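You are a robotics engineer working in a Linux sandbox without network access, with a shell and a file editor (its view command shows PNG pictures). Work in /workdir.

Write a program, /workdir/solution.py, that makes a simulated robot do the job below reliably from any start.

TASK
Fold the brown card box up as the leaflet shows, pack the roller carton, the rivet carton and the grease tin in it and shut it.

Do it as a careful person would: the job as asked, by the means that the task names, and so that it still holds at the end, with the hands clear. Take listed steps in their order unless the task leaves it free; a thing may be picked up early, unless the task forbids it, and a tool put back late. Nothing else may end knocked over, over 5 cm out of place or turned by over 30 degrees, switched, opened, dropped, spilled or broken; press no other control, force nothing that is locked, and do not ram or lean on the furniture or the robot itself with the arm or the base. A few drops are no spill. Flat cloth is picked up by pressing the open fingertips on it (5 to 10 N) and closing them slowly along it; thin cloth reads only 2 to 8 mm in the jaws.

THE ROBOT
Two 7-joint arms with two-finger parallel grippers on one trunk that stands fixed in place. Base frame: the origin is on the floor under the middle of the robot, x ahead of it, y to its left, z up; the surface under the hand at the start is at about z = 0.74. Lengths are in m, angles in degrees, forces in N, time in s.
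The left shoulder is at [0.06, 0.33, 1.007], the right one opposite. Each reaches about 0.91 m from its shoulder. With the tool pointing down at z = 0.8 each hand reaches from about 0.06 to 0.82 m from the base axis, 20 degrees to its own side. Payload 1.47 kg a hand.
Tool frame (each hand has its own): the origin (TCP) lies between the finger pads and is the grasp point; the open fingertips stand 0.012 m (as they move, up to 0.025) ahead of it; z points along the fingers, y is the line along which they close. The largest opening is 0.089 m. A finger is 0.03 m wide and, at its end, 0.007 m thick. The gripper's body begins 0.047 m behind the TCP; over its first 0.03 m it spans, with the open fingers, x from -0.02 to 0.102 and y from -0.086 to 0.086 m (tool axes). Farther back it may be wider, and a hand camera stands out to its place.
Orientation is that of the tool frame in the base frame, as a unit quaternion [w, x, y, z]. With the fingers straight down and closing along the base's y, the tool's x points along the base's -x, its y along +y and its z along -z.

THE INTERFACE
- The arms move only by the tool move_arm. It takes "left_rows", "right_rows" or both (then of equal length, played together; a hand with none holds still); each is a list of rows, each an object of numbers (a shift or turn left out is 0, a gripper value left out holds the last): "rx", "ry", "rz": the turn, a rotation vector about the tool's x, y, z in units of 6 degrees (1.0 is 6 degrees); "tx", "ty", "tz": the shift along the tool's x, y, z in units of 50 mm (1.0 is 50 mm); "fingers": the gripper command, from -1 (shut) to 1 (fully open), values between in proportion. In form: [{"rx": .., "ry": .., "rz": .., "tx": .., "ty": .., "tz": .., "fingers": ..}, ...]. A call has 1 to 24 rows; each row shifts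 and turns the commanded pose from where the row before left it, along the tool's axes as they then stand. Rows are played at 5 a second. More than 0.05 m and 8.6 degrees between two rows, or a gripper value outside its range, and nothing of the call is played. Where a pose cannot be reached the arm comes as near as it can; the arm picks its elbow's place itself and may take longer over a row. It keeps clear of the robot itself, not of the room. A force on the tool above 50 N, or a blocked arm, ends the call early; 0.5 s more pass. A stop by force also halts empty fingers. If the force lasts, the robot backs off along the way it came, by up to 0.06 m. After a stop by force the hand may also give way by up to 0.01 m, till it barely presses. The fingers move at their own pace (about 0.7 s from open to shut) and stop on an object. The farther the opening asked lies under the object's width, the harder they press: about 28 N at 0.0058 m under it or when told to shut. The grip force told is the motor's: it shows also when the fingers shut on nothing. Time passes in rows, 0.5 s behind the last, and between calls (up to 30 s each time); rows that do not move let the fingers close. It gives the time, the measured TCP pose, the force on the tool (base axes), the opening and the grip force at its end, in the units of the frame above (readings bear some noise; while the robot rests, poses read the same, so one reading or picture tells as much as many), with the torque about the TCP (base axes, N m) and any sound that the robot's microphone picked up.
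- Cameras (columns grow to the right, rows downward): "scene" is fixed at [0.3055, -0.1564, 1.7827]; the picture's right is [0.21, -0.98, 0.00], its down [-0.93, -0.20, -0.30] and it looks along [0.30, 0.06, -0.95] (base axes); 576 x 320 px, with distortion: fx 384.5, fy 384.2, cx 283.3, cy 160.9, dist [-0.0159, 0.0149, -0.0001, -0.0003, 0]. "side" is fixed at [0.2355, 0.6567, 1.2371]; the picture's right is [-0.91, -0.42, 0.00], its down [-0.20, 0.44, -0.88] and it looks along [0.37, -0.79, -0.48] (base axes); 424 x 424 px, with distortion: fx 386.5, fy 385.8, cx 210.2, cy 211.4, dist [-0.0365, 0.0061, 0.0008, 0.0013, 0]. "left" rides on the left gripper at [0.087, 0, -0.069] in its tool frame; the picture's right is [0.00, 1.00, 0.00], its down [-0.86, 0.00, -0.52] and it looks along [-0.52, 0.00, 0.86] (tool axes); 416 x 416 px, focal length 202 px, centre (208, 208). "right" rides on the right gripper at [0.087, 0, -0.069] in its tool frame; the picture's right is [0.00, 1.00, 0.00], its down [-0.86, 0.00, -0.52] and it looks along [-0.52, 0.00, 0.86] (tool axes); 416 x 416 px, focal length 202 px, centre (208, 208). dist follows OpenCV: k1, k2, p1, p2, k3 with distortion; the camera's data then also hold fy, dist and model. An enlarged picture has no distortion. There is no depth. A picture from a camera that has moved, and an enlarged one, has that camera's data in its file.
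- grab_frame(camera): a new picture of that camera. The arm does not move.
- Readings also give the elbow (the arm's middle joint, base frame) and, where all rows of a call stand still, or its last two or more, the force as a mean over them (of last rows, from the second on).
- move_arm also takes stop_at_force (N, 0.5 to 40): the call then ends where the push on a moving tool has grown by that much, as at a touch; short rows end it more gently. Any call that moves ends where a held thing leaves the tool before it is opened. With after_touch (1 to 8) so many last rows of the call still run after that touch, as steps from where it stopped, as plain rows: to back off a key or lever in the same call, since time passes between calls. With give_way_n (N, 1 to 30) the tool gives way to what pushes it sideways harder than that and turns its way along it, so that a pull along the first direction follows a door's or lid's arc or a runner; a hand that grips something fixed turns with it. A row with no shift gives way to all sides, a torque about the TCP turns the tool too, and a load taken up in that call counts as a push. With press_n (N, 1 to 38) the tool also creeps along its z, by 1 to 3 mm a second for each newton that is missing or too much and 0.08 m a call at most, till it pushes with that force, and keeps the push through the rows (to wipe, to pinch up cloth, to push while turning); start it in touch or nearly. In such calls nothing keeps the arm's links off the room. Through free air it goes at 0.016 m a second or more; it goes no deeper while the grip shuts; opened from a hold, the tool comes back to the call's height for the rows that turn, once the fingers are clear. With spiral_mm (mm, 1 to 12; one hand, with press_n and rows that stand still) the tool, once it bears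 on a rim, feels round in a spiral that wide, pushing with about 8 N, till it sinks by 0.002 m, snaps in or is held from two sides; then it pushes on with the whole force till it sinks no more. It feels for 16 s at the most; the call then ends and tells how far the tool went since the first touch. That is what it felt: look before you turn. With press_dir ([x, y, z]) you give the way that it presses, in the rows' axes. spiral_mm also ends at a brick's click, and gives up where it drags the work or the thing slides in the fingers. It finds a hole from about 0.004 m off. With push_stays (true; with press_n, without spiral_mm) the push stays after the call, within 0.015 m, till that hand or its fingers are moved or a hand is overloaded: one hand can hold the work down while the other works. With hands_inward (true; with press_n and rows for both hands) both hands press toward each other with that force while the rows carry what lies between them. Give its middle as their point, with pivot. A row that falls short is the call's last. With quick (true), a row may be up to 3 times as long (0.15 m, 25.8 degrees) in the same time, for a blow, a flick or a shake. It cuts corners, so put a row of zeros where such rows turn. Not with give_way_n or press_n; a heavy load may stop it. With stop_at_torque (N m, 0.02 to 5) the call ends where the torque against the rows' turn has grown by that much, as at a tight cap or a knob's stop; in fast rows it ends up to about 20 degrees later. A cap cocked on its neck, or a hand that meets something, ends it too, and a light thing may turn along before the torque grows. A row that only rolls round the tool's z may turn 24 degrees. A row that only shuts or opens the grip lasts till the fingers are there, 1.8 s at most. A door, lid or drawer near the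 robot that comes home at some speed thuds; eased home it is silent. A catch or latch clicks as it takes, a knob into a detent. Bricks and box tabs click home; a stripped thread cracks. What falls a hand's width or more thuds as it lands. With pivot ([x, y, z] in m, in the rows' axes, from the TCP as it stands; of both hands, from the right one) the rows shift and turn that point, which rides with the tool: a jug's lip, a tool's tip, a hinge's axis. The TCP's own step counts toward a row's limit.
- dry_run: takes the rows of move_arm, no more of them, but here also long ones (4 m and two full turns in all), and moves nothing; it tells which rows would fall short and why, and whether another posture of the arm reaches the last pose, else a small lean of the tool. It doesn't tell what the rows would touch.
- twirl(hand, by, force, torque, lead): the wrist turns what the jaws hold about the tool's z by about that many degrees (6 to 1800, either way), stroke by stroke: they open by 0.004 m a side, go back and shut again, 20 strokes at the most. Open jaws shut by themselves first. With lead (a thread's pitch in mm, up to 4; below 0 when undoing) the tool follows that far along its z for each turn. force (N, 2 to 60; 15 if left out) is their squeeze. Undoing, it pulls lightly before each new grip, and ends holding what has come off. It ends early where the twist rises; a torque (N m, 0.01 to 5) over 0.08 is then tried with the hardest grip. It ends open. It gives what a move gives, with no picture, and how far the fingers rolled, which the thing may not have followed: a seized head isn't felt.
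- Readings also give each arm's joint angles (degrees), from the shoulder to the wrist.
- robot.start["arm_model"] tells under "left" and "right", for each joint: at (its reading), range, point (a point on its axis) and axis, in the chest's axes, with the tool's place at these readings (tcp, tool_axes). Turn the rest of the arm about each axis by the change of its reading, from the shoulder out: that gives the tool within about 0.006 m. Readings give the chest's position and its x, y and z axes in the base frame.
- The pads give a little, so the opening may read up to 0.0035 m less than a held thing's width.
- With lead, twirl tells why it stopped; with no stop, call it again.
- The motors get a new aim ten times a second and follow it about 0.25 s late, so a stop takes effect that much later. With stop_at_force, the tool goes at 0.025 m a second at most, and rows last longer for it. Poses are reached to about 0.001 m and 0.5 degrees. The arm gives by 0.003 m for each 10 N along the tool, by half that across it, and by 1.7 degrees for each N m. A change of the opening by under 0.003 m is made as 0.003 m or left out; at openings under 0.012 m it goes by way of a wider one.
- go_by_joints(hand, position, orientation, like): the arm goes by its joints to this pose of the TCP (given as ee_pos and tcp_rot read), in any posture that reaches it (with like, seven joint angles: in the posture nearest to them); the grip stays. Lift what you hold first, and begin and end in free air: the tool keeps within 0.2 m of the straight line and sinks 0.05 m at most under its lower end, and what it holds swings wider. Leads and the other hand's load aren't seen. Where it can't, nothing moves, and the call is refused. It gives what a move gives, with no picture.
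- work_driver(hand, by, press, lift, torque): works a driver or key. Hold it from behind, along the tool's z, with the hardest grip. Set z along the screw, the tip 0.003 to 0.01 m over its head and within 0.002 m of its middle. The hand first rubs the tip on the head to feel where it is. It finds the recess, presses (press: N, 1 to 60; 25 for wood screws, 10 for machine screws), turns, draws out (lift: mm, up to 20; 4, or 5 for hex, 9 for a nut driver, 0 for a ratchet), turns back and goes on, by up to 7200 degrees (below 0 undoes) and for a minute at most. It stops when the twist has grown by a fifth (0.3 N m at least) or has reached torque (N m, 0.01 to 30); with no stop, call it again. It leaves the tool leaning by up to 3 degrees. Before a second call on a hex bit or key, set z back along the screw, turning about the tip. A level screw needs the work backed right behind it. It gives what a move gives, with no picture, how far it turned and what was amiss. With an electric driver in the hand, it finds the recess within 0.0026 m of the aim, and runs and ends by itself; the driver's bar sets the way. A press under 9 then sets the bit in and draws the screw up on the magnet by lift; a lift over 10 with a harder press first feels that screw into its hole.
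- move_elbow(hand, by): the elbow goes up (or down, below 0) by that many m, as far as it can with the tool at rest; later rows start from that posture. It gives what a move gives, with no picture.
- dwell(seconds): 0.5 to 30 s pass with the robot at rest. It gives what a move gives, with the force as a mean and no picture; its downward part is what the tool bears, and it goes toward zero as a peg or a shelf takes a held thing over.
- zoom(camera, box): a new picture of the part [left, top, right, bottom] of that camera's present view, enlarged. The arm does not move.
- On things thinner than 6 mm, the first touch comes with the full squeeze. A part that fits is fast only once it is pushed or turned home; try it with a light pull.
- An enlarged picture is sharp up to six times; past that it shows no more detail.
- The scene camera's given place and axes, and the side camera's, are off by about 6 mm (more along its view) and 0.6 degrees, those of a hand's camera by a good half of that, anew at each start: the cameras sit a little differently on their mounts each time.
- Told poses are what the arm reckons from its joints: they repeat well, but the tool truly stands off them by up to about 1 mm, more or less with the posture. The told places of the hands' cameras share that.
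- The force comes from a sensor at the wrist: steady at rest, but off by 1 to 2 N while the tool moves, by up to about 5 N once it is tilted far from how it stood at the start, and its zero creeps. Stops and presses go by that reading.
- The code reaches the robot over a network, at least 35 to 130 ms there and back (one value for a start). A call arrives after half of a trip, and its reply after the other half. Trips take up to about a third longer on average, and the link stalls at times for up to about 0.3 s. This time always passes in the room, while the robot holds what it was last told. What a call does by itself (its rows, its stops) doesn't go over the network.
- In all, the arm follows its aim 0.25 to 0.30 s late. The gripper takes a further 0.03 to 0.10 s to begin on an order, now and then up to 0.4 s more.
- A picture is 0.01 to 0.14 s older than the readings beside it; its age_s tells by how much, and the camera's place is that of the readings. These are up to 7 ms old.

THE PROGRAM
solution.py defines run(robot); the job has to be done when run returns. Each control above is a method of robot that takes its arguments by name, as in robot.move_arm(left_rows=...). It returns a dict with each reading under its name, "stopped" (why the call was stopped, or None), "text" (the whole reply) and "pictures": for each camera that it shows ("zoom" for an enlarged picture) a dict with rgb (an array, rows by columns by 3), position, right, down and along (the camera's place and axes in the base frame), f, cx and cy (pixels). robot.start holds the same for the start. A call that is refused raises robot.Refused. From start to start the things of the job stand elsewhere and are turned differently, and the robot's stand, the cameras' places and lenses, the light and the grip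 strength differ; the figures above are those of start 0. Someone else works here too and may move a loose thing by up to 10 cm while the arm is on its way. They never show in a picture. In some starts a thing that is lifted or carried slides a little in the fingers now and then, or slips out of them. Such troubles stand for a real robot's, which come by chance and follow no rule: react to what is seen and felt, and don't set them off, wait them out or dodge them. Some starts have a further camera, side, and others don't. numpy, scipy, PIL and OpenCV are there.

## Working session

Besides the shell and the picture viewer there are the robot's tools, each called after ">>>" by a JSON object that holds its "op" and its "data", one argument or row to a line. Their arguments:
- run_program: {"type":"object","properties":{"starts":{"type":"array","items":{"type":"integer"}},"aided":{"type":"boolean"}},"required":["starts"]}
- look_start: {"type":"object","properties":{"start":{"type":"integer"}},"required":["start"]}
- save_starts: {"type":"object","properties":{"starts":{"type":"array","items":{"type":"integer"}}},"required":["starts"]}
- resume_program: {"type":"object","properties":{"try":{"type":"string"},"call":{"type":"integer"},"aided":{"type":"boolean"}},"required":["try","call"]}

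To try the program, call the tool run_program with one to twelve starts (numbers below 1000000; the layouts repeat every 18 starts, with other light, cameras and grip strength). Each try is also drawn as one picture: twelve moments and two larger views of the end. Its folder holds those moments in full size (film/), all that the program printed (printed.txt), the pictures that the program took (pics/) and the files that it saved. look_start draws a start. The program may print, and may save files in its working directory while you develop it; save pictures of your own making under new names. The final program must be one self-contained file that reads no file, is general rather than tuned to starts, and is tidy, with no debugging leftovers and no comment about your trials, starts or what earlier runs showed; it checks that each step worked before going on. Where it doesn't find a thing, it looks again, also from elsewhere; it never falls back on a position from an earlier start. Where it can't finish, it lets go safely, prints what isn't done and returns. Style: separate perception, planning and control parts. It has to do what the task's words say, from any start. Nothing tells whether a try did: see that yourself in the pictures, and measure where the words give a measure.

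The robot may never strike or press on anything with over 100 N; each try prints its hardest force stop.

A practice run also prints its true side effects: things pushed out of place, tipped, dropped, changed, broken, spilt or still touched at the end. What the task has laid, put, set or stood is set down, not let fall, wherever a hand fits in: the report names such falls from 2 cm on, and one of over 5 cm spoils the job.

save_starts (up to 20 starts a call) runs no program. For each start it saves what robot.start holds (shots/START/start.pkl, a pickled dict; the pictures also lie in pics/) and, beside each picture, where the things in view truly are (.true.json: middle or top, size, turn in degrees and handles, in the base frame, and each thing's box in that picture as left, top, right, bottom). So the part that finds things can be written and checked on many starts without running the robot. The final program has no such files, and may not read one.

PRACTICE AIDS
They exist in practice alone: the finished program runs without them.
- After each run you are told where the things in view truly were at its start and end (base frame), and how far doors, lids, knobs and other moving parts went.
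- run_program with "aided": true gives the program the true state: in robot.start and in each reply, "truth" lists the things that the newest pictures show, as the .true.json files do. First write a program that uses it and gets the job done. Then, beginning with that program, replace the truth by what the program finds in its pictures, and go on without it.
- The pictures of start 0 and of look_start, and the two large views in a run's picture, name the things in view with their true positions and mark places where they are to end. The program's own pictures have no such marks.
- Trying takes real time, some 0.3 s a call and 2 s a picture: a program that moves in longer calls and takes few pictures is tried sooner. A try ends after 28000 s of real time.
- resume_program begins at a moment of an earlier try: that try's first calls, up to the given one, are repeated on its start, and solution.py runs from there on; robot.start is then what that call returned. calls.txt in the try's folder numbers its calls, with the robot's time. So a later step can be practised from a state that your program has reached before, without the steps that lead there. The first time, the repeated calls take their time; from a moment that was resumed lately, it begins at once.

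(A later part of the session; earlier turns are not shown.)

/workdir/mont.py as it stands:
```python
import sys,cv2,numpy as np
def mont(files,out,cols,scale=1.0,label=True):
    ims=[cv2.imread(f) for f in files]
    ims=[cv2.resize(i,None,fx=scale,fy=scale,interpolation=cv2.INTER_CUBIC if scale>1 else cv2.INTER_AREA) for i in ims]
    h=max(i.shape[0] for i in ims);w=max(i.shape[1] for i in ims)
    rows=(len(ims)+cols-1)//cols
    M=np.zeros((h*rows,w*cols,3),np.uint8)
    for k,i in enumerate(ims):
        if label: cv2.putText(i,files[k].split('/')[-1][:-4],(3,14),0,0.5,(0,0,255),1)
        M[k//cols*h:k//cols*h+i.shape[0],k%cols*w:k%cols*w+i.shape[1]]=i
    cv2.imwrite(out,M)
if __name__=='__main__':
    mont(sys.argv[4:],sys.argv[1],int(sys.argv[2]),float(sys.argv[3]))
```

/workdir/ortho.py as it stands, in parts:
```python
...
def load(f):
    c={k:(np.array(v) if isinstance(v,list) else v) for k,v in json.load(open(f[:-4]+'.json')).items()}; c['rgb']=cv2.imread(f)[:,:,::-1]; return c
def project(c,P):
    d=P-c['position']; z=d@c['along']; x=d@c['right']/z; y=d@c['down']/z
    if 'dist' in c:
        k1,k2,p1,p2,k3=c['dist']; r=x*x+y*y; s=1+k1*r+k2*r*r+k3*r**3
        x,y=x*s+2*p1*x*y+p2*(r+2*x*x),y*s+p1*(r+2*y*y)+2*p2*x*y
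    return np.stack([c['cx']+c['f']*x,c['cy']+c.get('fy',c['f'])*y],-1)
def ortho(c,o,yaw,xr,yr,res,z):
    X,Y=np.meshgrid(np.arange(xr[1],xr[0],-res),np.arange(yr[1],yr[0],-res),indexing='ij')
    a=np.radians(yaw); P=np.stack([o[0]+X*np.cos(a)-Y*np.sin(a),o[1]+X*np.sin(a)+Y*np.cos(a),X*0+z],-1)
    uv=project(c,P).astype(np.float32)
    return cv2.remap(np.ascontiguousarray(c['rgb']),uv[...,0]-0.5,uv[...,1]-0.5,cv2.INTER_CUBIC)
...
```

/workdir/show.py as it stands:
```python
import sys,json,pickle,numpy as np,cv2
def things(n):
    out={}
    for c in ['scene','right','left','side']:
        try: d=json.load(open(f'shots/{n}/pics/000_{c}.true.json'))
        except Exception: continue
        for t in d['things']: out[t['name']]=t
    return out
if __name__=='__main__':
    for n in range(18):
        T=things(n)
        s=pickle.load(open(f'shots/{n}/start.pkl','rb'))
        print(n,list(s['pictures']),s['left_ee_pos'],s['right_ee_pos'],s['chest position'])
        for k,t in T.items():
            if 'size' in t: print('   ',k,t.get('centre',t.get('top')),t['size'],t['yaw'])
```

```bash
cd /workdir; cat runs/042_start0/printed.txt | cut -c1-230; tail -20 runs/036_start0/printed.txt | cut -c1-230
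```

```text
388.7 slid l [-0.5 88.7  5.4] F[ 0.4 -0.2  0.3] box 531 -2 2 y1 t0 near91 far91 nfe90 ffe90 nbe89 fbe90 fw90 wt84 iw97
391.8 front l [ -1.2  87.5 109.6] F[ 0.4  0.3 -0.1] box 531 -1 1 y1 t0 near91 far91 nfe90 ffe90 fw90 wt84 iw95
409.3 hold l [ -15.8 -243.6    9.1] F[-9.6  1.1 26. ] box 532 -2 2 y1 t0 near91 far91 nbe88 fbe90 iw95
413.0  pre r [ 130.5 -248.6    3.3] F[15.2  0.9 -0.3] l [ -15.7 -243.6    9.1] F[-9.7  1.2 26.2] box 532 -2 2 y1 t0 near91 far91 nbe88 fbe90 iw95
416.3  lift20 r [ 127.8 -248.6   17.1] F[13.5  0.9 -1.1] l [ -15.7 -243.6    9.1] F[-9.8  1.3 26.2] box 532 -2 2 y1 t0 near91 far91 nbe88 fbe90 iw95 fwing19
419.5  lift40 r [ 116.9 -248.5   32.4] F[12.5  1.1  4.6] l [ -15.7 -243.6    9.1] F[-9.8  1.4 26.2] box 532 -2 2 y1 t0 near91 far91 nbe88 fbe90 iw95 fwing44
422.2  lift55 r [ 106.2 -248.7   40.5] F[10.5  0.9  9.3] l [ -15.7 -243.6    9. ] F[-9.5  1.  25.9] box 532 -2 2 y1 t0 near91 far91 nbe88 fbe90 iw95 fwing62
423.6 lifted box 532 -2 2 y1 t0 near91 far91 nbe88 fbe90 iw95 fwing28
432.0 swept r [  61.6 -250.8   16.7] F[-0.1  0.5  5.6] box 532 -2 2 y1 t0 near91 far91 nbe88 fbe90 iw95 fwing157
441.6  held r [  61.6 -250.7   15.9] F[0.6 0.5 4.3] box 532 -2 2 y1 t0 near91 far91 nbe88 fbe90 iw95 fwing160
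444.4 rest box 532 -2 2 y1 t0 near91 far91 nbe88 fbe90 iw95 fwing95
462.8 hold l [  15.8 -243.7    8.8] F[ 3.2  4.8 27.1] box 532 -1 2 y1 t0 near91 far91 nbe88 fbe90 iw95 fwing95
466.3  pre r [-133.2 -250.4    0.8] F[-15.4   0.3   8.4] l [  15.8 -243.7    8.8] F[ 3.9  4.1 26.5] box 532 -1 2 y1 t0 near91 far91 nbe88 fbe90 iw95 fwing95
469.6  lift20 r [-130.8 -249.7   11. ] F[-14.8  -0.8  -1.8] l [  16.8 -243.     8.9] F[ 5.8  3.5 25.8] box 532 -2 2 y1 t0 near91 far91 nbe88 fbe90 iw95 nw13 fwing95
472.8  lift40 r [-122.8 -250.1   26.9] F[-14.4  -2.3   3.8] l [  16.8 -242.8    8.8] F[ 7.3  2.2 25.3] box 533 -2 2 y1 t0 near91 far91 nbe88 fbe90 iw95 nw35 fwing95
475.4  lift55 r [-110.4 -249.8   38.4] F[-11.3  -1.3   8.3] l [  16.9 -242.8    8.8] F[ 7.5  2.2 25.1] box 533 -2 2 y1 t0 near91 far91 nbe88 fbe90 iw95 nw57 fwing95
476.9 lifted box 533 -2 2 y1 t0 near91 far91 nbe88 fbe90 iw95 nw26 fwing95
484.4 swept r [ -60.2 -250.4   14. ] F[-3.5  1.   3.1] box 533 -2 2 y1 t0 near91 far91 nbe88 fbe90 iw95 nw166 fwing95
494.1  held r [ -60.1 -250.4   14.2] F[-2.9  0.5  2.5] box 533 -2 2 y1 t0 near91 far91 nbe88 fbe90 iw95 nw165 fwing95
496.9 rest box 533 -2 2 y1 t0 near91 far91 nbe88 fbe90 iw95 nw99 fwing95
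516.9 hold l [  -0.2 -189.6    8.7] F[-0.4  8.  25.4] box 532 -2 1 y1 t0 near91 far91 nbe88 fbe90 wt84 iw95 nw99 fwing95
520.5  pre r [  -1.2 -367.2   -0.1] F[  1.9 -14.    3.9] l [  -0.2 -189.6    8.6] F[-0.3  7.9 25.2] box 532 -2 2 y1 t0 near91 far91 nbe88 fbe90 wt84 iw95 nw99 fwing95
523.7  lift20 r [  -1.2 -364.4   13.1] F[  1.6 -14.2   0.4] l [  -0.2 -189.5    8.6] F[-0.3  8.  25.1] box 532 -2 2 y1 t0 near91 far91 nbe88 fbe90 wt84 iw95 flap18 nw99 fwing95
527.0  lift40 r [  -1.4 -355.6   28.9] F[ -1.3 -13.5   6.8] l [  -0.2 -189.5    8.6] F[-0.1  7.9 25.2] box 532 -2 2 y1 t0 near91 far91 nbe88 fbe90 wt84 iw95 flap41 nw99 fwing95
529.6  lift55 r [  -1.  -343.8   38.2] F[ -2.6 -10.   10.8] l [  -0.2 -189.5    8.7] F[ 0.1  7.7 25. ] box 532 -2 2 y1 t0 near91 far91 nbe88 fbe90 wt84 iw95 flap61 nw99 fwing95
531.9 lifted box 532 -2 2 y1 t0 near91 far91 nbe88 fbe90 wt84 iw95 flap28 nw99 fwing95
537.6 swept r [  -0.3 -307.    24.7] F[ 0.2 -2.7 -0.2] box 532 -2 2 y1 t0 near91 far91 nbe88 fbe90 wt84 iw95 flap129 nw99 fwing95
547.2  held r [  -0.1 -306.7   25.1] F[ 0.3 -2.  -0.1] box 532 -2 2 y1 t0 near91 far91 nbe88 fbe90 wt84 iw95 flap129 nw99 fwing95
550.6 rest box 532 -2 2 y1 t0 near91 far91 nbe88 fbe90 wt84 iw95 flap76 nw99 fwing95
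565.3 grip 0 w50.0 l [-47.8 195.6   4.4] F[0.8 0.4 0.2] box 531 -2 2 y1 t0 near91 far91 nfe90 ffe90 fw90 wt84 iw95 flap76 nw99 fwing95
568.0 up l [-47.5 196.1  76.9] F[ 0.4  0.6 -1.6] box 531 -2 2 y1 t0 near91 far91 nfe90 ffe90 fw90 wt84 iw95 flap76 nw99 fwing95
574.5 down l [-12.5 -39.4   7.7] F[ 0.6  0.6 -1.3] box 532 -2 1 y1 t0 near91 far91 nfe90 ffe90 nbe88 fbe90 fw90 wt84 iw95 flap76
576.9 packed l [-14.3 -38.5 110.1] F[0.4 0.1 0.4] box 532 -2 1 y1 t0 near91 far91 nfe90 ffe90 nbe88 fbe90 fw90 wt84 iw95 flap76
583.4 grip 10 w39.9 l [242.7 160.2   6.3] F[0.4 0.4 0.2] box 532 -2 1 y1 t0 far91 ffe90 nbe88 fw90 wt84 iw95 flap76 nw99 fwing95
586.1 up l [242.5 160.4  77.9] F[0.6 0.4 0.1] box 532 -2 1 y1 t0 far91 ffe90 nbe88 fw90 wt84 iw95 flap76 nw99 fwing95
594.4 down l [-31.9  32.    9.3] F[0.5 0.8 0.4] box 532 -2 1 y1 t0 near91 far91 nfe90 ffe90 nbe88 fbe90 fw90 wt84 iw95 flap76
596.6 packed l [-31.7  31.9 109.5] F[0.6 0.5 0.2] box 532 -2 1 y1 t0 near91 far91 nfe90 ffe90 nbe88 fbe90 fw90 wt84 iw95 flap76 nw99
607.6 grip 0 w49.1 r [ 151.1 -467.1    3.3] F[ 0.1  0.2 -0.6] box 532 -2 1 y1 t0 near91 far91 nfe90 ffe90 fw90 wt84 iw95 flap76 nw99 fwing95
610.4 up r [ 151.7 -466.6   75.1] F[-0.1  0.  -1.1] box 532 -2 1 y1 t0 near91 far91 nfe90 ffe90 fbe90 fw90 wt84 iw95 flap76 fwing95
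621.2 down r [44.5 29.7  6.3] F[ 0.1 -0.3  0.1] box 532 -2 1 y1 t0 near91 far91 nfe90 ffe90 nbe88 fbe90 fw90 wt84 iw95
623.7 packed r [ 43.5  30.4 110.1] F[-0.1  0.2 -0.5] box 532 -2 1 y1 t0 near91 far91 nfe90 ffe90 nbe88 fbe90 fw90 wt84 iw95 fwing95
634.4 hold l [-32.1  34.1  25.4] F[-1.2  0.1  9.8] box 532 -2 1 y1 t0 near91 far91 nfe90 ffe90 nbe88 fbe90 fw90 wt84 iw95 flap76
640.5 grip w2.7 r [  -0.4 -321.3   19.2] F[-0.1 -0.9  0. ] box 532 -2 1 y1 t0 near91 far91 nfe90 ffe90 fw90 wt84 iw95 flap78 nw99 fwing95
647.6 wall r [  -0.  -210.1  200.6] F[ 1.9 -0.  -2.6] box 532 -3 1 y1 t0 near91 far91 nfe90 ffe90 fw90 wt84 iw95 lid11 flap67 nw99 fwing95
657.9 raised r [   0.1 -305.7  136.7] F[ 0.1  0.1 -0.9] box 532 -2 1 y1 t0 near91 far91 nfe90 ffe90 nbe88 fw90 wt84 iw95 flap76 nw99
664.0 under r [  -0.9 -319.9    6.8] F[ 0.   1.  -0.6] box 532 -2 1 y1 t0 near91 far91 nfe90 ffe90 nbe88 fw90 wt84 iw95 flap76 nw99
667.9 lid50 r [  -1.2 -244.2  144.3] F[-0.6 -0.3 -1.1] box 532 -2 1 y1 t0 near91 far91 nfe90 ffe90 fw90 wt85 iw95 lid8 flap76 nw99 fwing95
672.8 lid112 r [ -1.2 -52.4 182. ] F[-0.4 -0.6  0.2] box 532 -2 1 y1 t0 near91 far91 nfe90 ffe90 fw90 wt85 iw95 lid22 flap76 nw99 fwing95
681.4 stop r [ -0.9 -51.3 181.6] F[ 0.1 -0.7 -0.2] l [  0.3 108.   39.8] F[0.9 1.4 0.2] box 532 -3 1 y1 t0 near91 far91 nfe90 ffe90 fw90 wt85 iw94 lid23 flap76 nw99 fwing95
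683.8 lid136 r [ -1.2 -14.4 137.8] F[-0.  -0.2  0.4] l [  0.2 107.9  39.9] F[0.9 0.5 0.2] box 532 -3 1 y1 t0 near91 far91 nfe90 ffe90 fw90 wt85 iw94 lid47 flap76 nw98 fwing95
686.2 lid159 r [-1.   1.5 91.5] F[-0.5  0.   0.2] l [  0.2 107.9  39.9] F[0.8 0.5 0.3] box 532 -3 1 y1 t0 near91 far91 nfe90 ffe90 fw90 wt85 iw94 lid70 flap76 nw98 fwing95
689.1 tuck r [-0.9  1.2 92.8] F[-0.9 -1.7  2.1] l [ 0.2 89.6 64.8] F[0.5 1.9 0.2] box 532 -3 1 y1 t0 near91 far91 nfe90 ffe90 fw90 wt85 iw94 lid69 flap106 nw98 fwing95
692.1 in r [-0.4 30.6 79.8] F[-0.5 -2.7  3. ] l [-0.1 90.4 64.6] F[0.6 3.2 0.2] box 532 -3 1 y1 t0 near91 far91 nfe90 ffe90 fw90 wt85 iw94 lid78 flap112 nw98 fwing95
696.7 lid177 r [-0.6 33.5 62.5] F[-0.  -0.2  0. ] box 532 -3 1 y1 t0 near91 far91 nfe90 ffe90 fw90 wt85 iw94 lid88 flap92 nw98 fwing95
698.2 lid181 r [-0.7 33.5 55.1] F[ 0.3  0.4 -0.2] box 532 -3 1 y1 t0 near91 far90 nfe90 ffe90 fw90 wt85 iw94 lid92 flap88 nw98 fwing95
710.9 held r [-0.7 33.6 55.3] F[ 0.   0.3 -0.1] box 532 -3 1 y1 t0 near91 far90 nfe90 ffe90 fw90 wt85 iw94 lid92 flap88 nw98 fwing95
724.6 end r [ -0.9  33.6 115.1] F[-0.4  0.3 -0.6] box 532 -3 1 y1 t0 near91 far90 nfe90 ffe90 fw90 wt85 iw94 lid92 flap87 nw98 fwing95
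305.9 swept l [  1.3 111.9  18.5] F[0.8 2.7 1.9] box 521 -79 1 y1 t0 near91 far91 nfe96 ffe96 nbe89 fbe90 wt151 iw8
314.5  held l [  1.2 112.1  18.3] F[1.3 2.1 1.8] box 521 -78 1 y1 t0 near91 far91 nfe96 ffe96 nbe89 fbe90 wt152 iw8
317.1 rest box 521 -78 1 y1 t0 near91 far91 nfe90 ffe89 nbe89 fbe90 wt90
322.8 grip w3.2 l [  0.6 142.9  29.5] F[-3.   0.5  1.2] box 521 -78 1 y1 t0 near91 far91 nfe90 ffe89 nbe89 fbe90 wt92 iw2
325.1 wall24 l [  0.6 132.   49.4] F[-0.9  1.  -2.7] box 521 -78 1 y1 t0 near91 far91 nfe90 ffe89 nbe89 fbe90 fw23 wt83
327.5 wall48 l [  1.1 114.   64.4] F[-1.   2.1 -2.6] box 521 -78 1 y1 t0 near91 far91 nfe90 ffe89 nbe89 fbe90 fw47 wt74
336.2 raised l [  1.  113.8  99.4] F[0.4 0.2 0.2] box 521 -78 1 y1 t0 near91 far91 nfe90 ffe89 nbe89 fbe90 fw24 wt81
344.7 wall l [ 0.1 79.3 53.9] F[ 0.7  3.1 -0.6] box 521 -77 1 y1 t0 near91 far91 nfe90 ffe89 nbe89 fbe90 fw54 wt81
346.5 wall l [ 0.1 55.4 63.1] F[-0.1  2.9 -0.6] box 521 -77 1 y1 t0 near91 far91 nfe90 ffe90 nbe89 fbe90 fw88 wt81
349.3 jaws28,42 w42.3 l [ 0.3 75.3 52. ] F[0.6 2.3 0.7] box 521 -77 1 y1 t0 near91 far91 nfe90 ffe90 nbe89 fbe90 fw88 wt82
350.8 jaws12,42 w42.8 l [-0.4 73.1 41.1] F[-0.9  2.2  3.6] box 521 -77 1 y1 t0 near91 far91 nfe90 ffe90 nbe89 fbe90 fw90 wt98 iw7
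352.4 jaws0,38 w37.6 l [ 1.4 75.1 26.7] F[0.6 3.3 6.9] box 521 -77 1 y1 t0 near91 far91 nfe90 ffe90 nbe89 fbe90 fw90 wt99 iw34
354.3 jaws0,14 w21.3 l [ 1.5 83.6 20.8] F[ 3.8 -2.6  1.6] box 521 -77 1 y1 t0 near91 far91 nfe90 ffe90 nbe89 fbe90 fw89 wt97 iw63
355.6 jaws0,10 w21.3 l [ 1.2 83.9 20.8] F[ 3.1 -4.9  2.1] box 521 -77 1 y1 t0 near91 far91 nfe90 ffe90 nbe89 fbe90 fw89 wt97 iw63
356.6 pinch w21.3 l [ 1.1 84.1 20.8] F[ 2.6 -4.2  1.6] box 521 -77 1 y1 t0 near91 far91 nfe90 ffe90 nbe89 fbe90 fw89 wt97 iw63
359.3 front l [ -0.6  89.1 105.3] F[-0.2  0.5 -0.2] box 521 -77 1 y1 t0 near91 far91 nfe89 ffe89 nbe89 fbe90 fw51 wt81 iw31
```

```bash
cd /workdir; python3 lay.py; cp v/a.png v/lay.png; python3 mont.py v/b.png 4 0.8 shots/{0,1,2,3,4,5,6,7,8,9,10,11,12,13,14,15,16,17}/pics/000_scene.png
```

```text
0 box 166 481  rol 55 733 riv 347 704 gre 267 75
1 box 138 514  rol 146 781 riv 43 786 gre 320 59
2 box 161 478  rol 129 807 riv 286 743 gre 129 67 lea 400 459
3 box 178 470  rol 112 814 riv 283 710 gre 122 50
4 box 141 447  rol 236 771 riv 82 723 gre 160 65
5 box 172 557  rol 328 770 riv 232 806 gre 315 88
6 box 147 533  rol 81 831 riv 189 803 gre 293 160 lea 409 415
7 box 173 477  rol 170 763 riv 319 756 gre 82 50
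8 box 174 469  rol 87 766 riv 285 759 gre 243 73
9 box 180 504  rol 78 747 riv 291 751 gre 129 42
10 box 127 456  rol 59 703 riv 220 724 gre 168 59
11 box 164 462  rol 272 757 riv 88 737 gre 106 31
12 box 189 505  rol 175 755 riv 344 726 gre 80 66
13 box 157 481  rol 56 709 riv 310 711 gre 76 28
14 box 141 470  rol 163 727 riv 279 701 gre 244 18
15 box 167 534  rol 380 698 riv 92 788 gre 127 108 lea 409 415
16 box 119 526  rol 69 822 riv 331 744 gre 127 68
17 box 139 514  rol 68 789 riv 252 822 gre 180 100
```

View /workdir/v/lay.png

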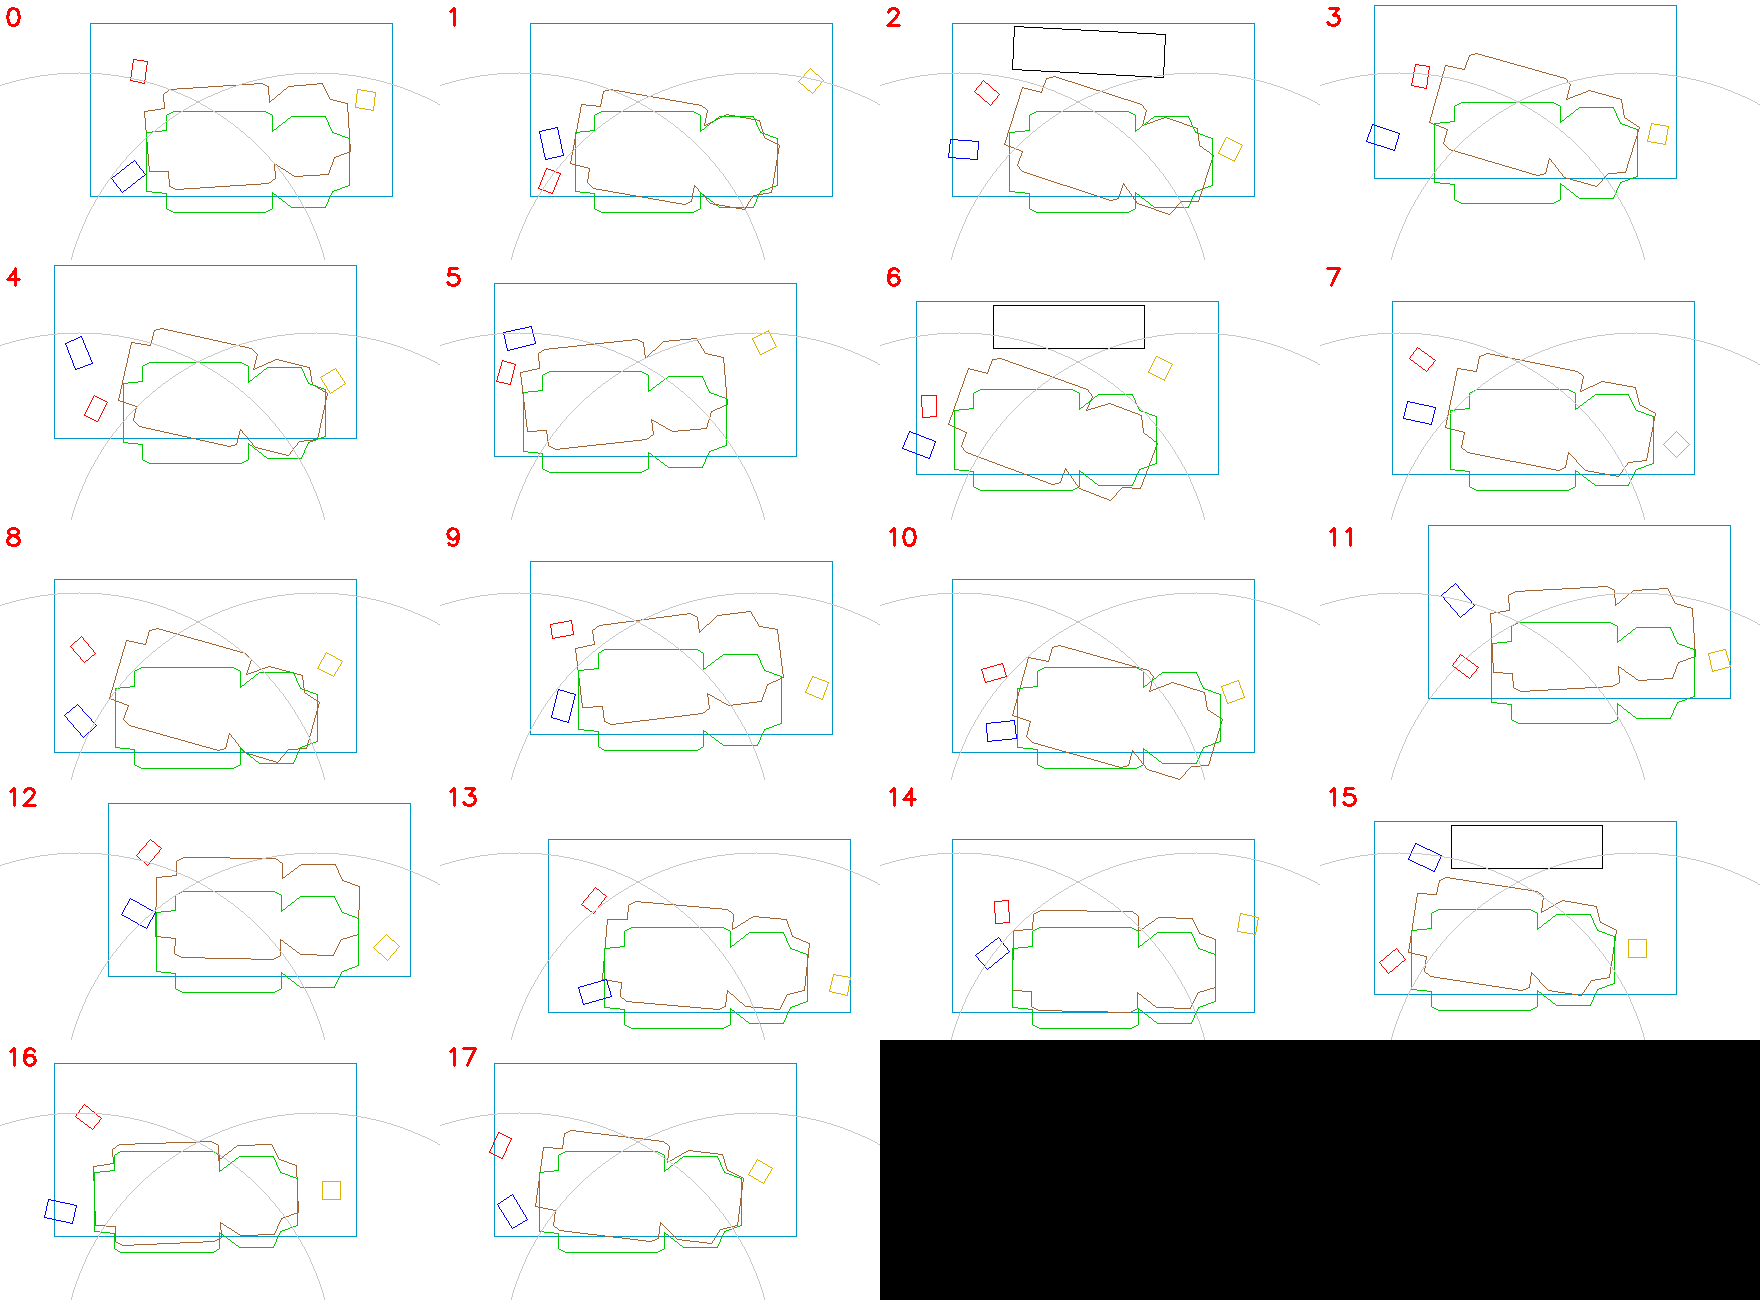

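View /workdir/v/b.png

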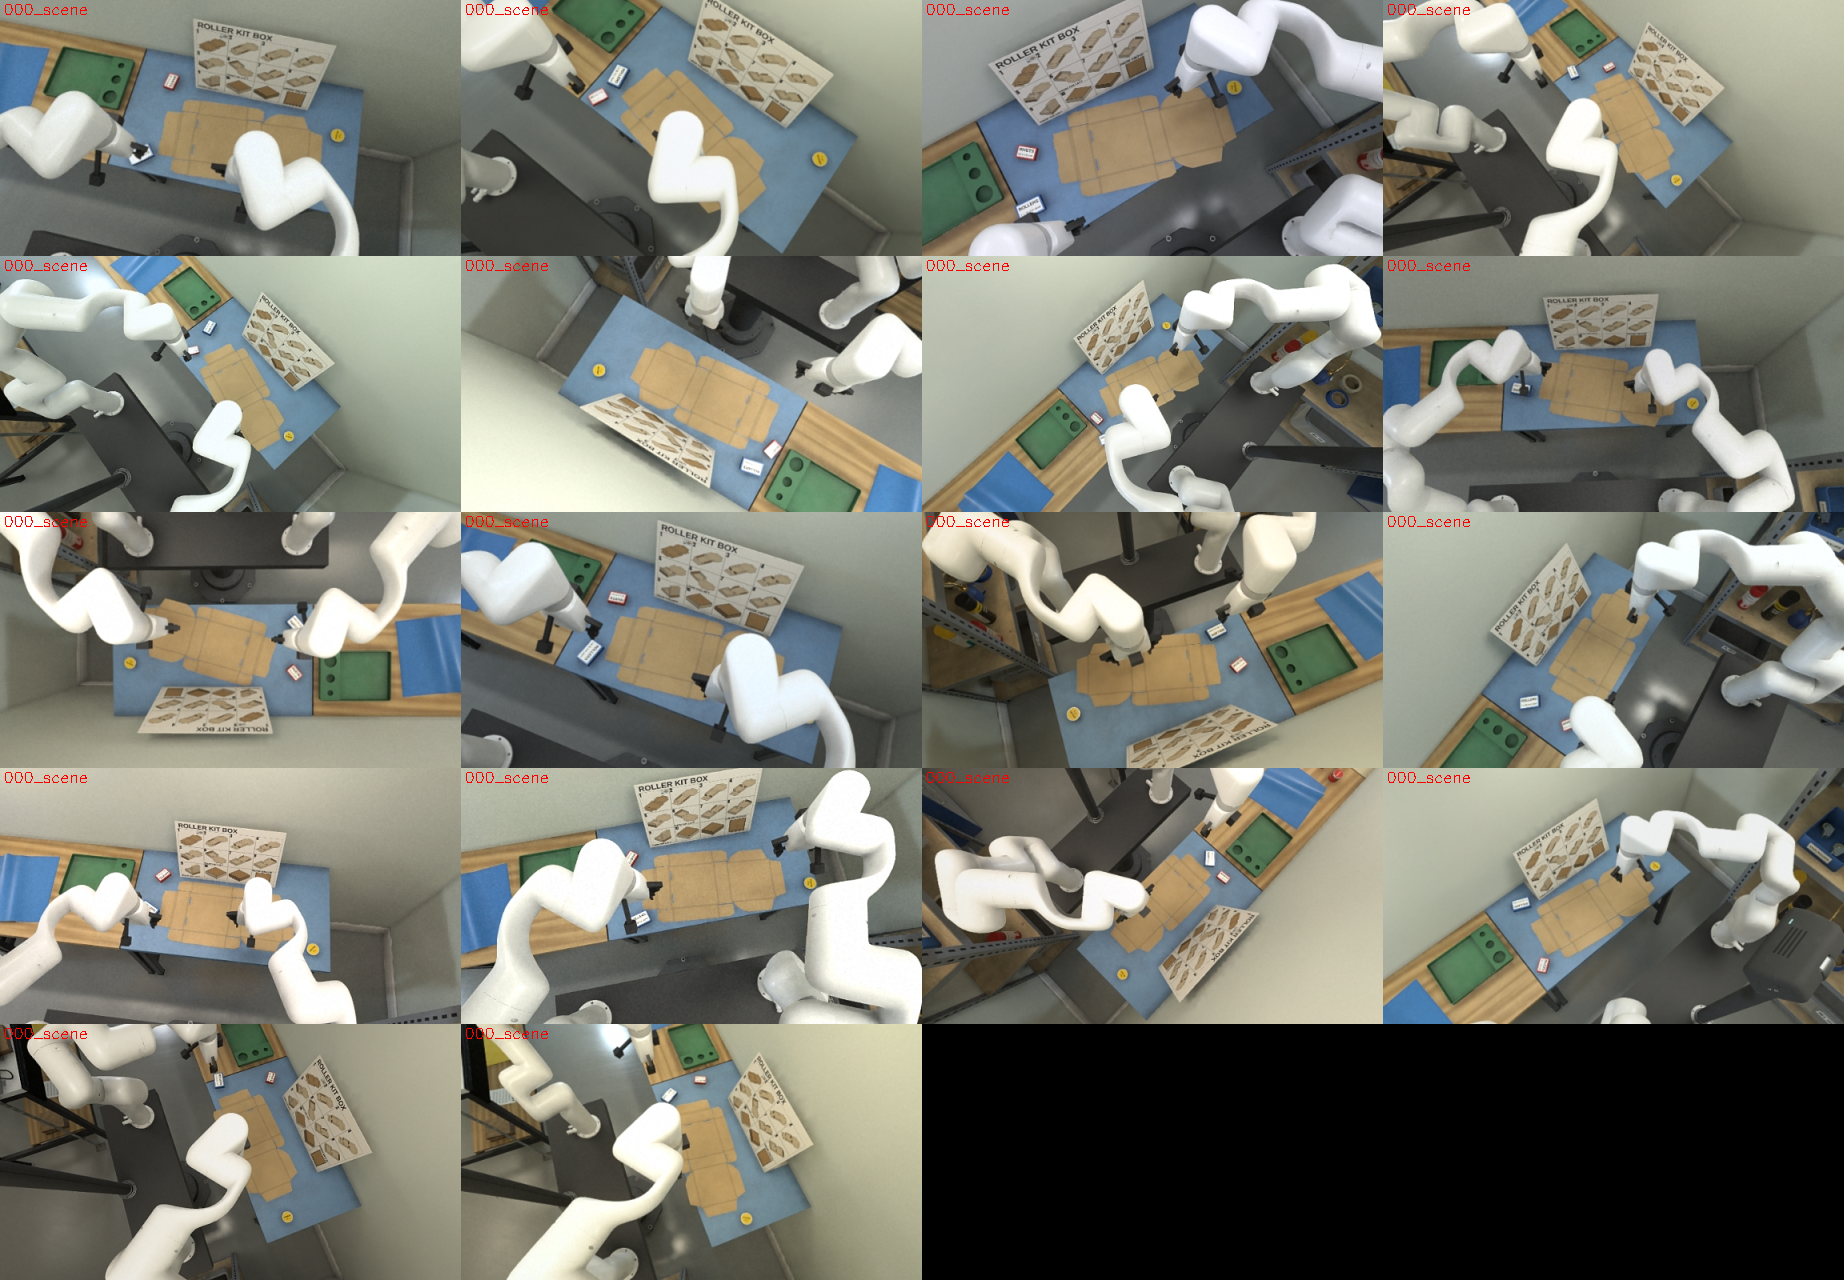

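```bash
cd /workdir; python3 mont.py v/b.png 4 1.0 shots/{2,5,10,13}/pics/000_left.png shots/{2,8,10,14}/pics/000_right.png shots/{12,16,17,9}/pics/000_left.png; cat shots/10/pics/000_left.json
```

```text
{"position": [0.3381, 0.1835, 1.101], "right": [-0.002, 1.0, -0.0], "down": [0.8561, 0.0018, 0.5168], "along": [0.5168, 0.001, -0.8561], "f": 201.7, "cx": 208.0, "cy": 208.0, "age_s": 0.023}
```

View /workdir/v/b.png

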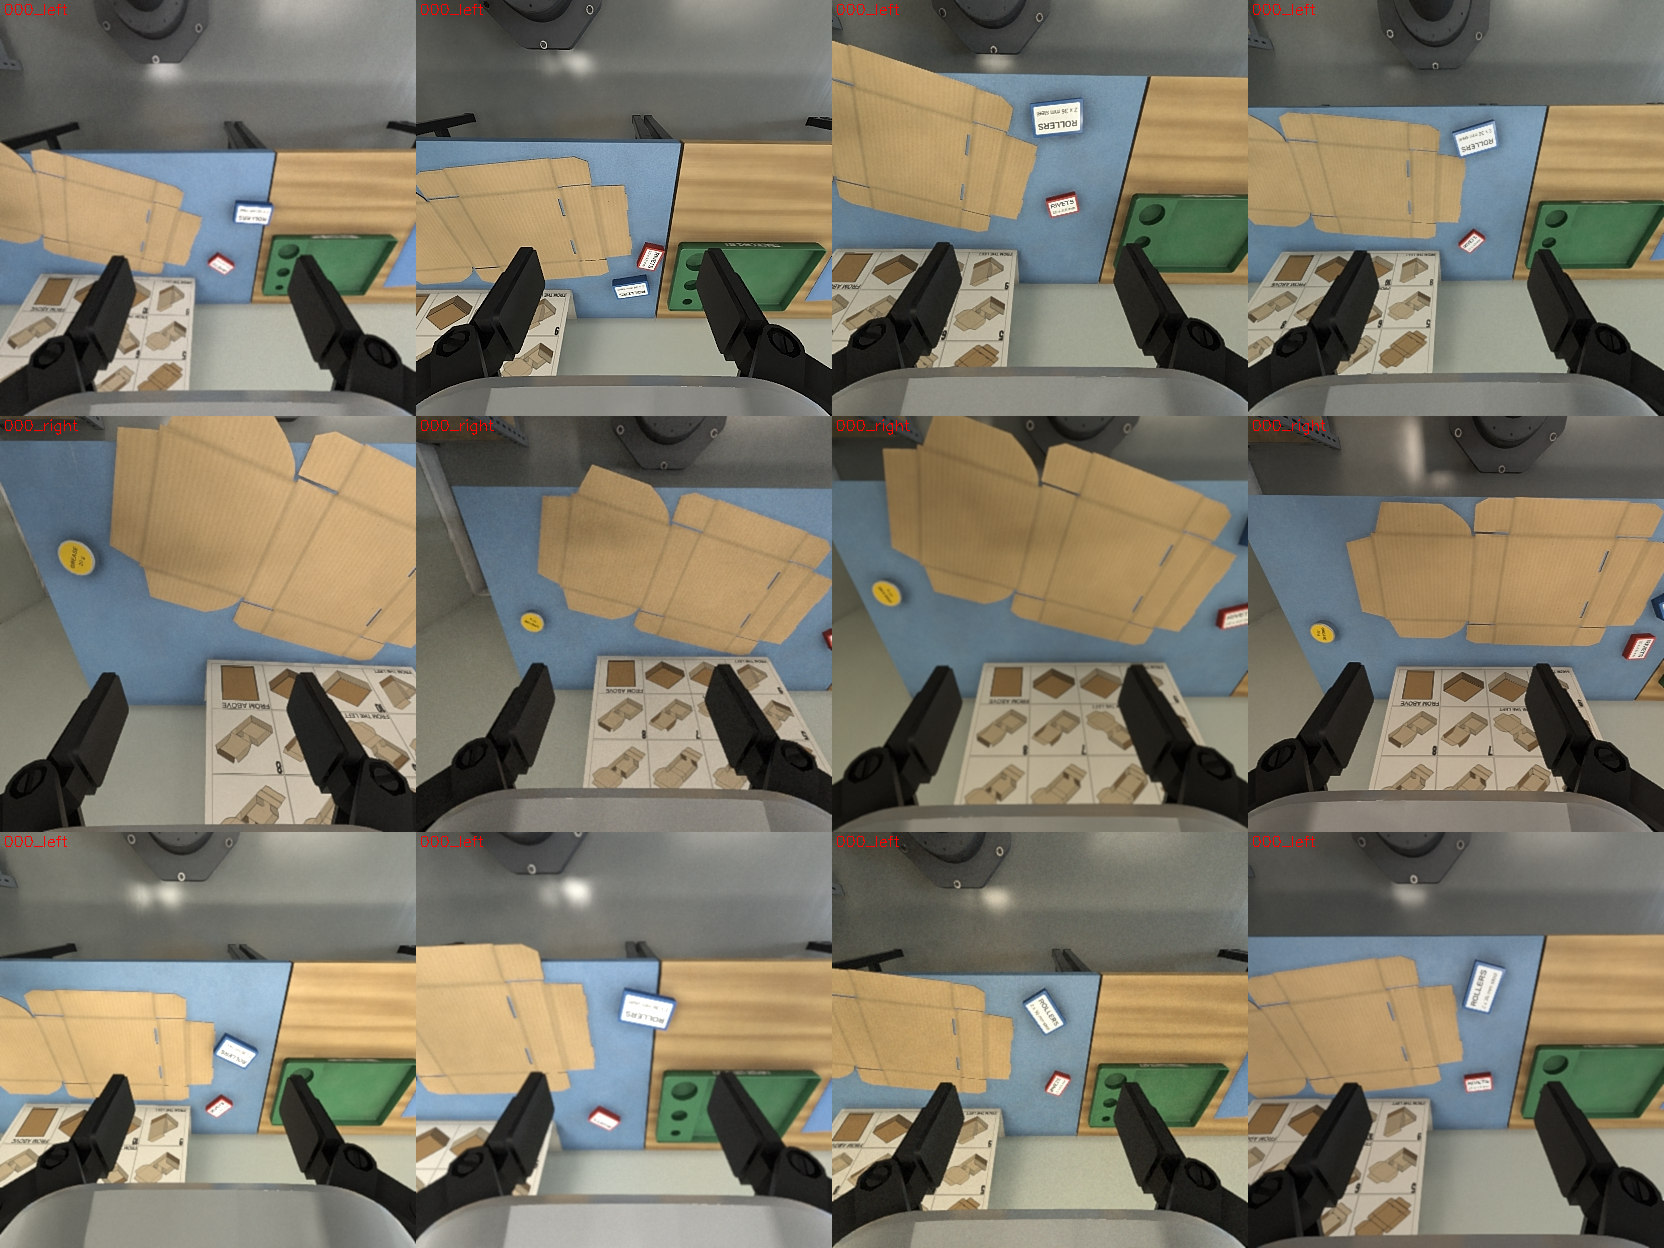

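```bash
cd /workdir; cat > v/col.py <<'E'
import sys; sys.path.insert(0,'.')
from ortho import *; from lay import *
np.set_printoptions(precision=2,suppress=True,linewidth=200)
def samp(c,P):
    uv=project(c,np.array(P)); ok=(uv>3).all(1)&(uv[:,0]<413)&(uv[:,1]<250)
    if ok.sum()<1: return None
    uv=uv[ok].astype(int); return np.median(c['rgb'][uv[:,1],uv[:,0]],0)
def f(x):
    if x is None: return ' '*22
    l=np.log(x+4.); return '%5.2f %5.2f %3d     '%(l[0]-l[2],l[1]-(l[0]+l[2])/2,x.max())
for n in range(18):
    T=things(n); b=T['brown card box']; a=np.radians(b['yaw']+180);R=np.array([[np.cos(a),-np.sin(a)],[np.sin(a),np.cos(a)]])
    W=lambda L:[np.r_[R@np.array(p)/1000+b['centre'][:2],.742] for p in L]
    for h in('left','right'):
        c=load(f'shots/{n}/pics/000_{h}.png')
        card=samp(c,W([(x,y) for x in range(-60,61,20) for y in range(-300,170,20)]))
        tab=samp(c,W([(x,y) for x in (-105,105,115) for y in (170,185,200,215,-340,-360,-380)]))
        fl=samp(c,[(EDGE[n]-d,y,.74) for d in(.03,.05,.07) for y in np.arange(-.5,.4,.05)])
        wood=samp(c,[(EDGE[n]+d,RIGHT[n]+.84+y,.74) for d in(.03,.05,.07,.1) for y in (.05,.07,.1)])
        def top(k,d):
            if k not in T: return None
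            t=T[k]; return samp(c,[np.array(t['centre'])+[x,y,.009] for x in np.linspace(-d,d,7) for y in np.linspace(-d,d,7)])
        print('%2d'%n,h[0],f(card),f(tab),f(fl),f(wood if h=='left' else top('grease tin',.012)),f(top('roller carton',.012)))
E
python3 v/col.py; python3 - <<'E'
import cv2,numpy as np,sys
sys.path.insert(0,'/workdir')
from ortho import *; from show import things
import os; os.chdir('/workdir')
tiles=[]
for n,h,k in [(10,'left','roller carton'),(10,'left','rivet carton'),(2,'right','grease tin'),(16,'left','roller carton'),(13,'left','rivet carton'),(10,'right','grease tin')]:
    t=things(n)[k]; c=load(f'shots/{n}/pics/000_{h}.png')
    tiles.append(ortho(c,t['centre'],t['yaw'],(-.06,.06),(-.06,.06),.0004,t['foot_top_z'][1])[:300,:300,::-1])
cv2.imwrite('v/a.png',np.vstack([np.hstack(tiles[:3]),np.hstack(tiles[3:])]))
E
```

```text
 0 l  0.44  0.10 157      -0.39  0.04 161       0.06  0.04  77       0.47  0.09 171      -0.04  0.03 226     
 0 r  0.54  0.10 179      -0.33  0.04 153       0.07  0.05  82                              0.06  0.03 252     
 1 l  0.54  0.10 191      -0.29  0.04 163       0.11  0.04  86       0.57  0.11 183       0.07  0.02 250     
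 1 r  0.54  0.10 196      -0.32  0.05 163       0.09  0.05  91                              0.05  0.02 255     
 2 l  0.47  0.06 200      -0.37  0.01 190       0.03  0.01  89       0.52  0.07 196       0.02  0.01 253     
 2 r  0.50  0.07 196      -0.36  0.03 150                              1.33  0.48 181                            
 3 l  0.49  0.09 188      -0.34  0.03 174       0.09  0.06  78       0.55  0.10 173       0.03  0.02 241     
 3 r  0.52  0.10 192      -0.21  0.05 120       0.12  0.05  76       1.53  0.61 222       0.04  0.02 234     
 4 l  0.56  0.09 183      -0.27  0.03 168       0.13  0.05  92       0.59  0.10 192                            
 4 r  0.59  0.10 203       0.02  0.20 165       0.20  0.06  97       1.66  0.63 239                            
 5 l  0.49  0.08 184      -0.32  0.02 184       0.08  0.04  88       0.55  0.09 184                            
 5 r  0.48  0.09 207      -0.33  0.03 182       0.04  0.04 107                                                   
 6 l  0.47  0.09 192      -0.31  0.04 171       0.10  0.04  90       0.53  0.10 187       0.04  0.02 237     
 6 r  0.51  0.09 185      -0.35  0.05 155       0.07  0.04  97       1.57  0.60 221                            
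 7 l  0.42  0.12 172      -0.45  0.05 163                              0.45  0.12 158       0.00  0.06 228     
 7 r  0.46  0.10 171      -0.41  0.02 159      -0.03  0.05  74       1.45  0.57 205                            
 8 l  0.46  0.09 206      -0.39  0.05 175                              0.51  0.11 191       0.00  0.00 255     
 8 r  0.54  0.08 181      -0.34  0.05 140       0.06  0.01  70       1.51  0.56 195                            
 9 l  0.53  0.08 178      -0.31  0.02 156       0.04  0.02  87       0.57  0.08 190       0.05  0.02 234     
 9 r  0.55  0.08 199      -0.29  0.02 163       0.07  0.02  82       1.60  0.59 223                            
10 l  0.54  0.10 180      -0.31  0.04 146       0.05  0.04  89       0.56  0.10 187       0.09  0.04 244     
10 r  0.60  0.12 162      -0.28  0.05 128       0.25  0.14  96       1.60  0.60 190                            
11 l  0.60  0.08 200      -0.25  0.03 179       0.21  0.02 107       0.64  0.09 195                            
11 r  0.55  0.10 194      -0.31  0.05 165       0.12  0.04 116       1.40  0.54 236                            
12 l  0.53  0.09 225      -0.28  0.03 217       0.05  0.05 109       0.56  0.09 229       0.01  0.00 255     
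12 r  0.54  0.09 189      -0.29  0.04 152       0.08  0.03  92       1.58  0.62 220                            
13 l  0.49  0.10 179      -0.34  0.05 155       0.04  0.04  89       0.54  0.10 186       0.02  0.02 232     
13 r  0.53  0.08 209      -0.31  0.02 175       0.08  0.04 100       1.43  0.54 221                            
14 l  0.54  0.08 203      -0.29  0.02 168       0.06  0.03  94       0.58  0.08 197       0.04  0.01 253     
14 r  0.58  0.08 175      -0.27  0.03 133       0.11  0.01  83       1.60  0.58 208                            
15 l  0.53  0.10 201      -0.15 -0.03 171       0.10  0.10  73       0.58  0.09 199                            
15 r  0.48  0.10 216      -0.37  0.04 187       0.02  0.04 113       1.47  0.59 252                            
16 l  0.49  0.08 218      -0.35  0.03 206       0.04  0.03 111       0.52  0.09 204       0.00  0.00 255     
16 r  0.55  0.09 161      -0.32  0.03 142       0.13  0.05  74       1.50  0.57 197                            
17 l  0.61  0.11 192      -0.21  0.04 162       0.17  0.06  92       0.64  0.11 189       0.07  0.03 238     
17 r  0.60  0.12 187      -0.27  0.06 152       0.19  0.07  89       1.57  0.60 227       0.09  0.03 233     
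```

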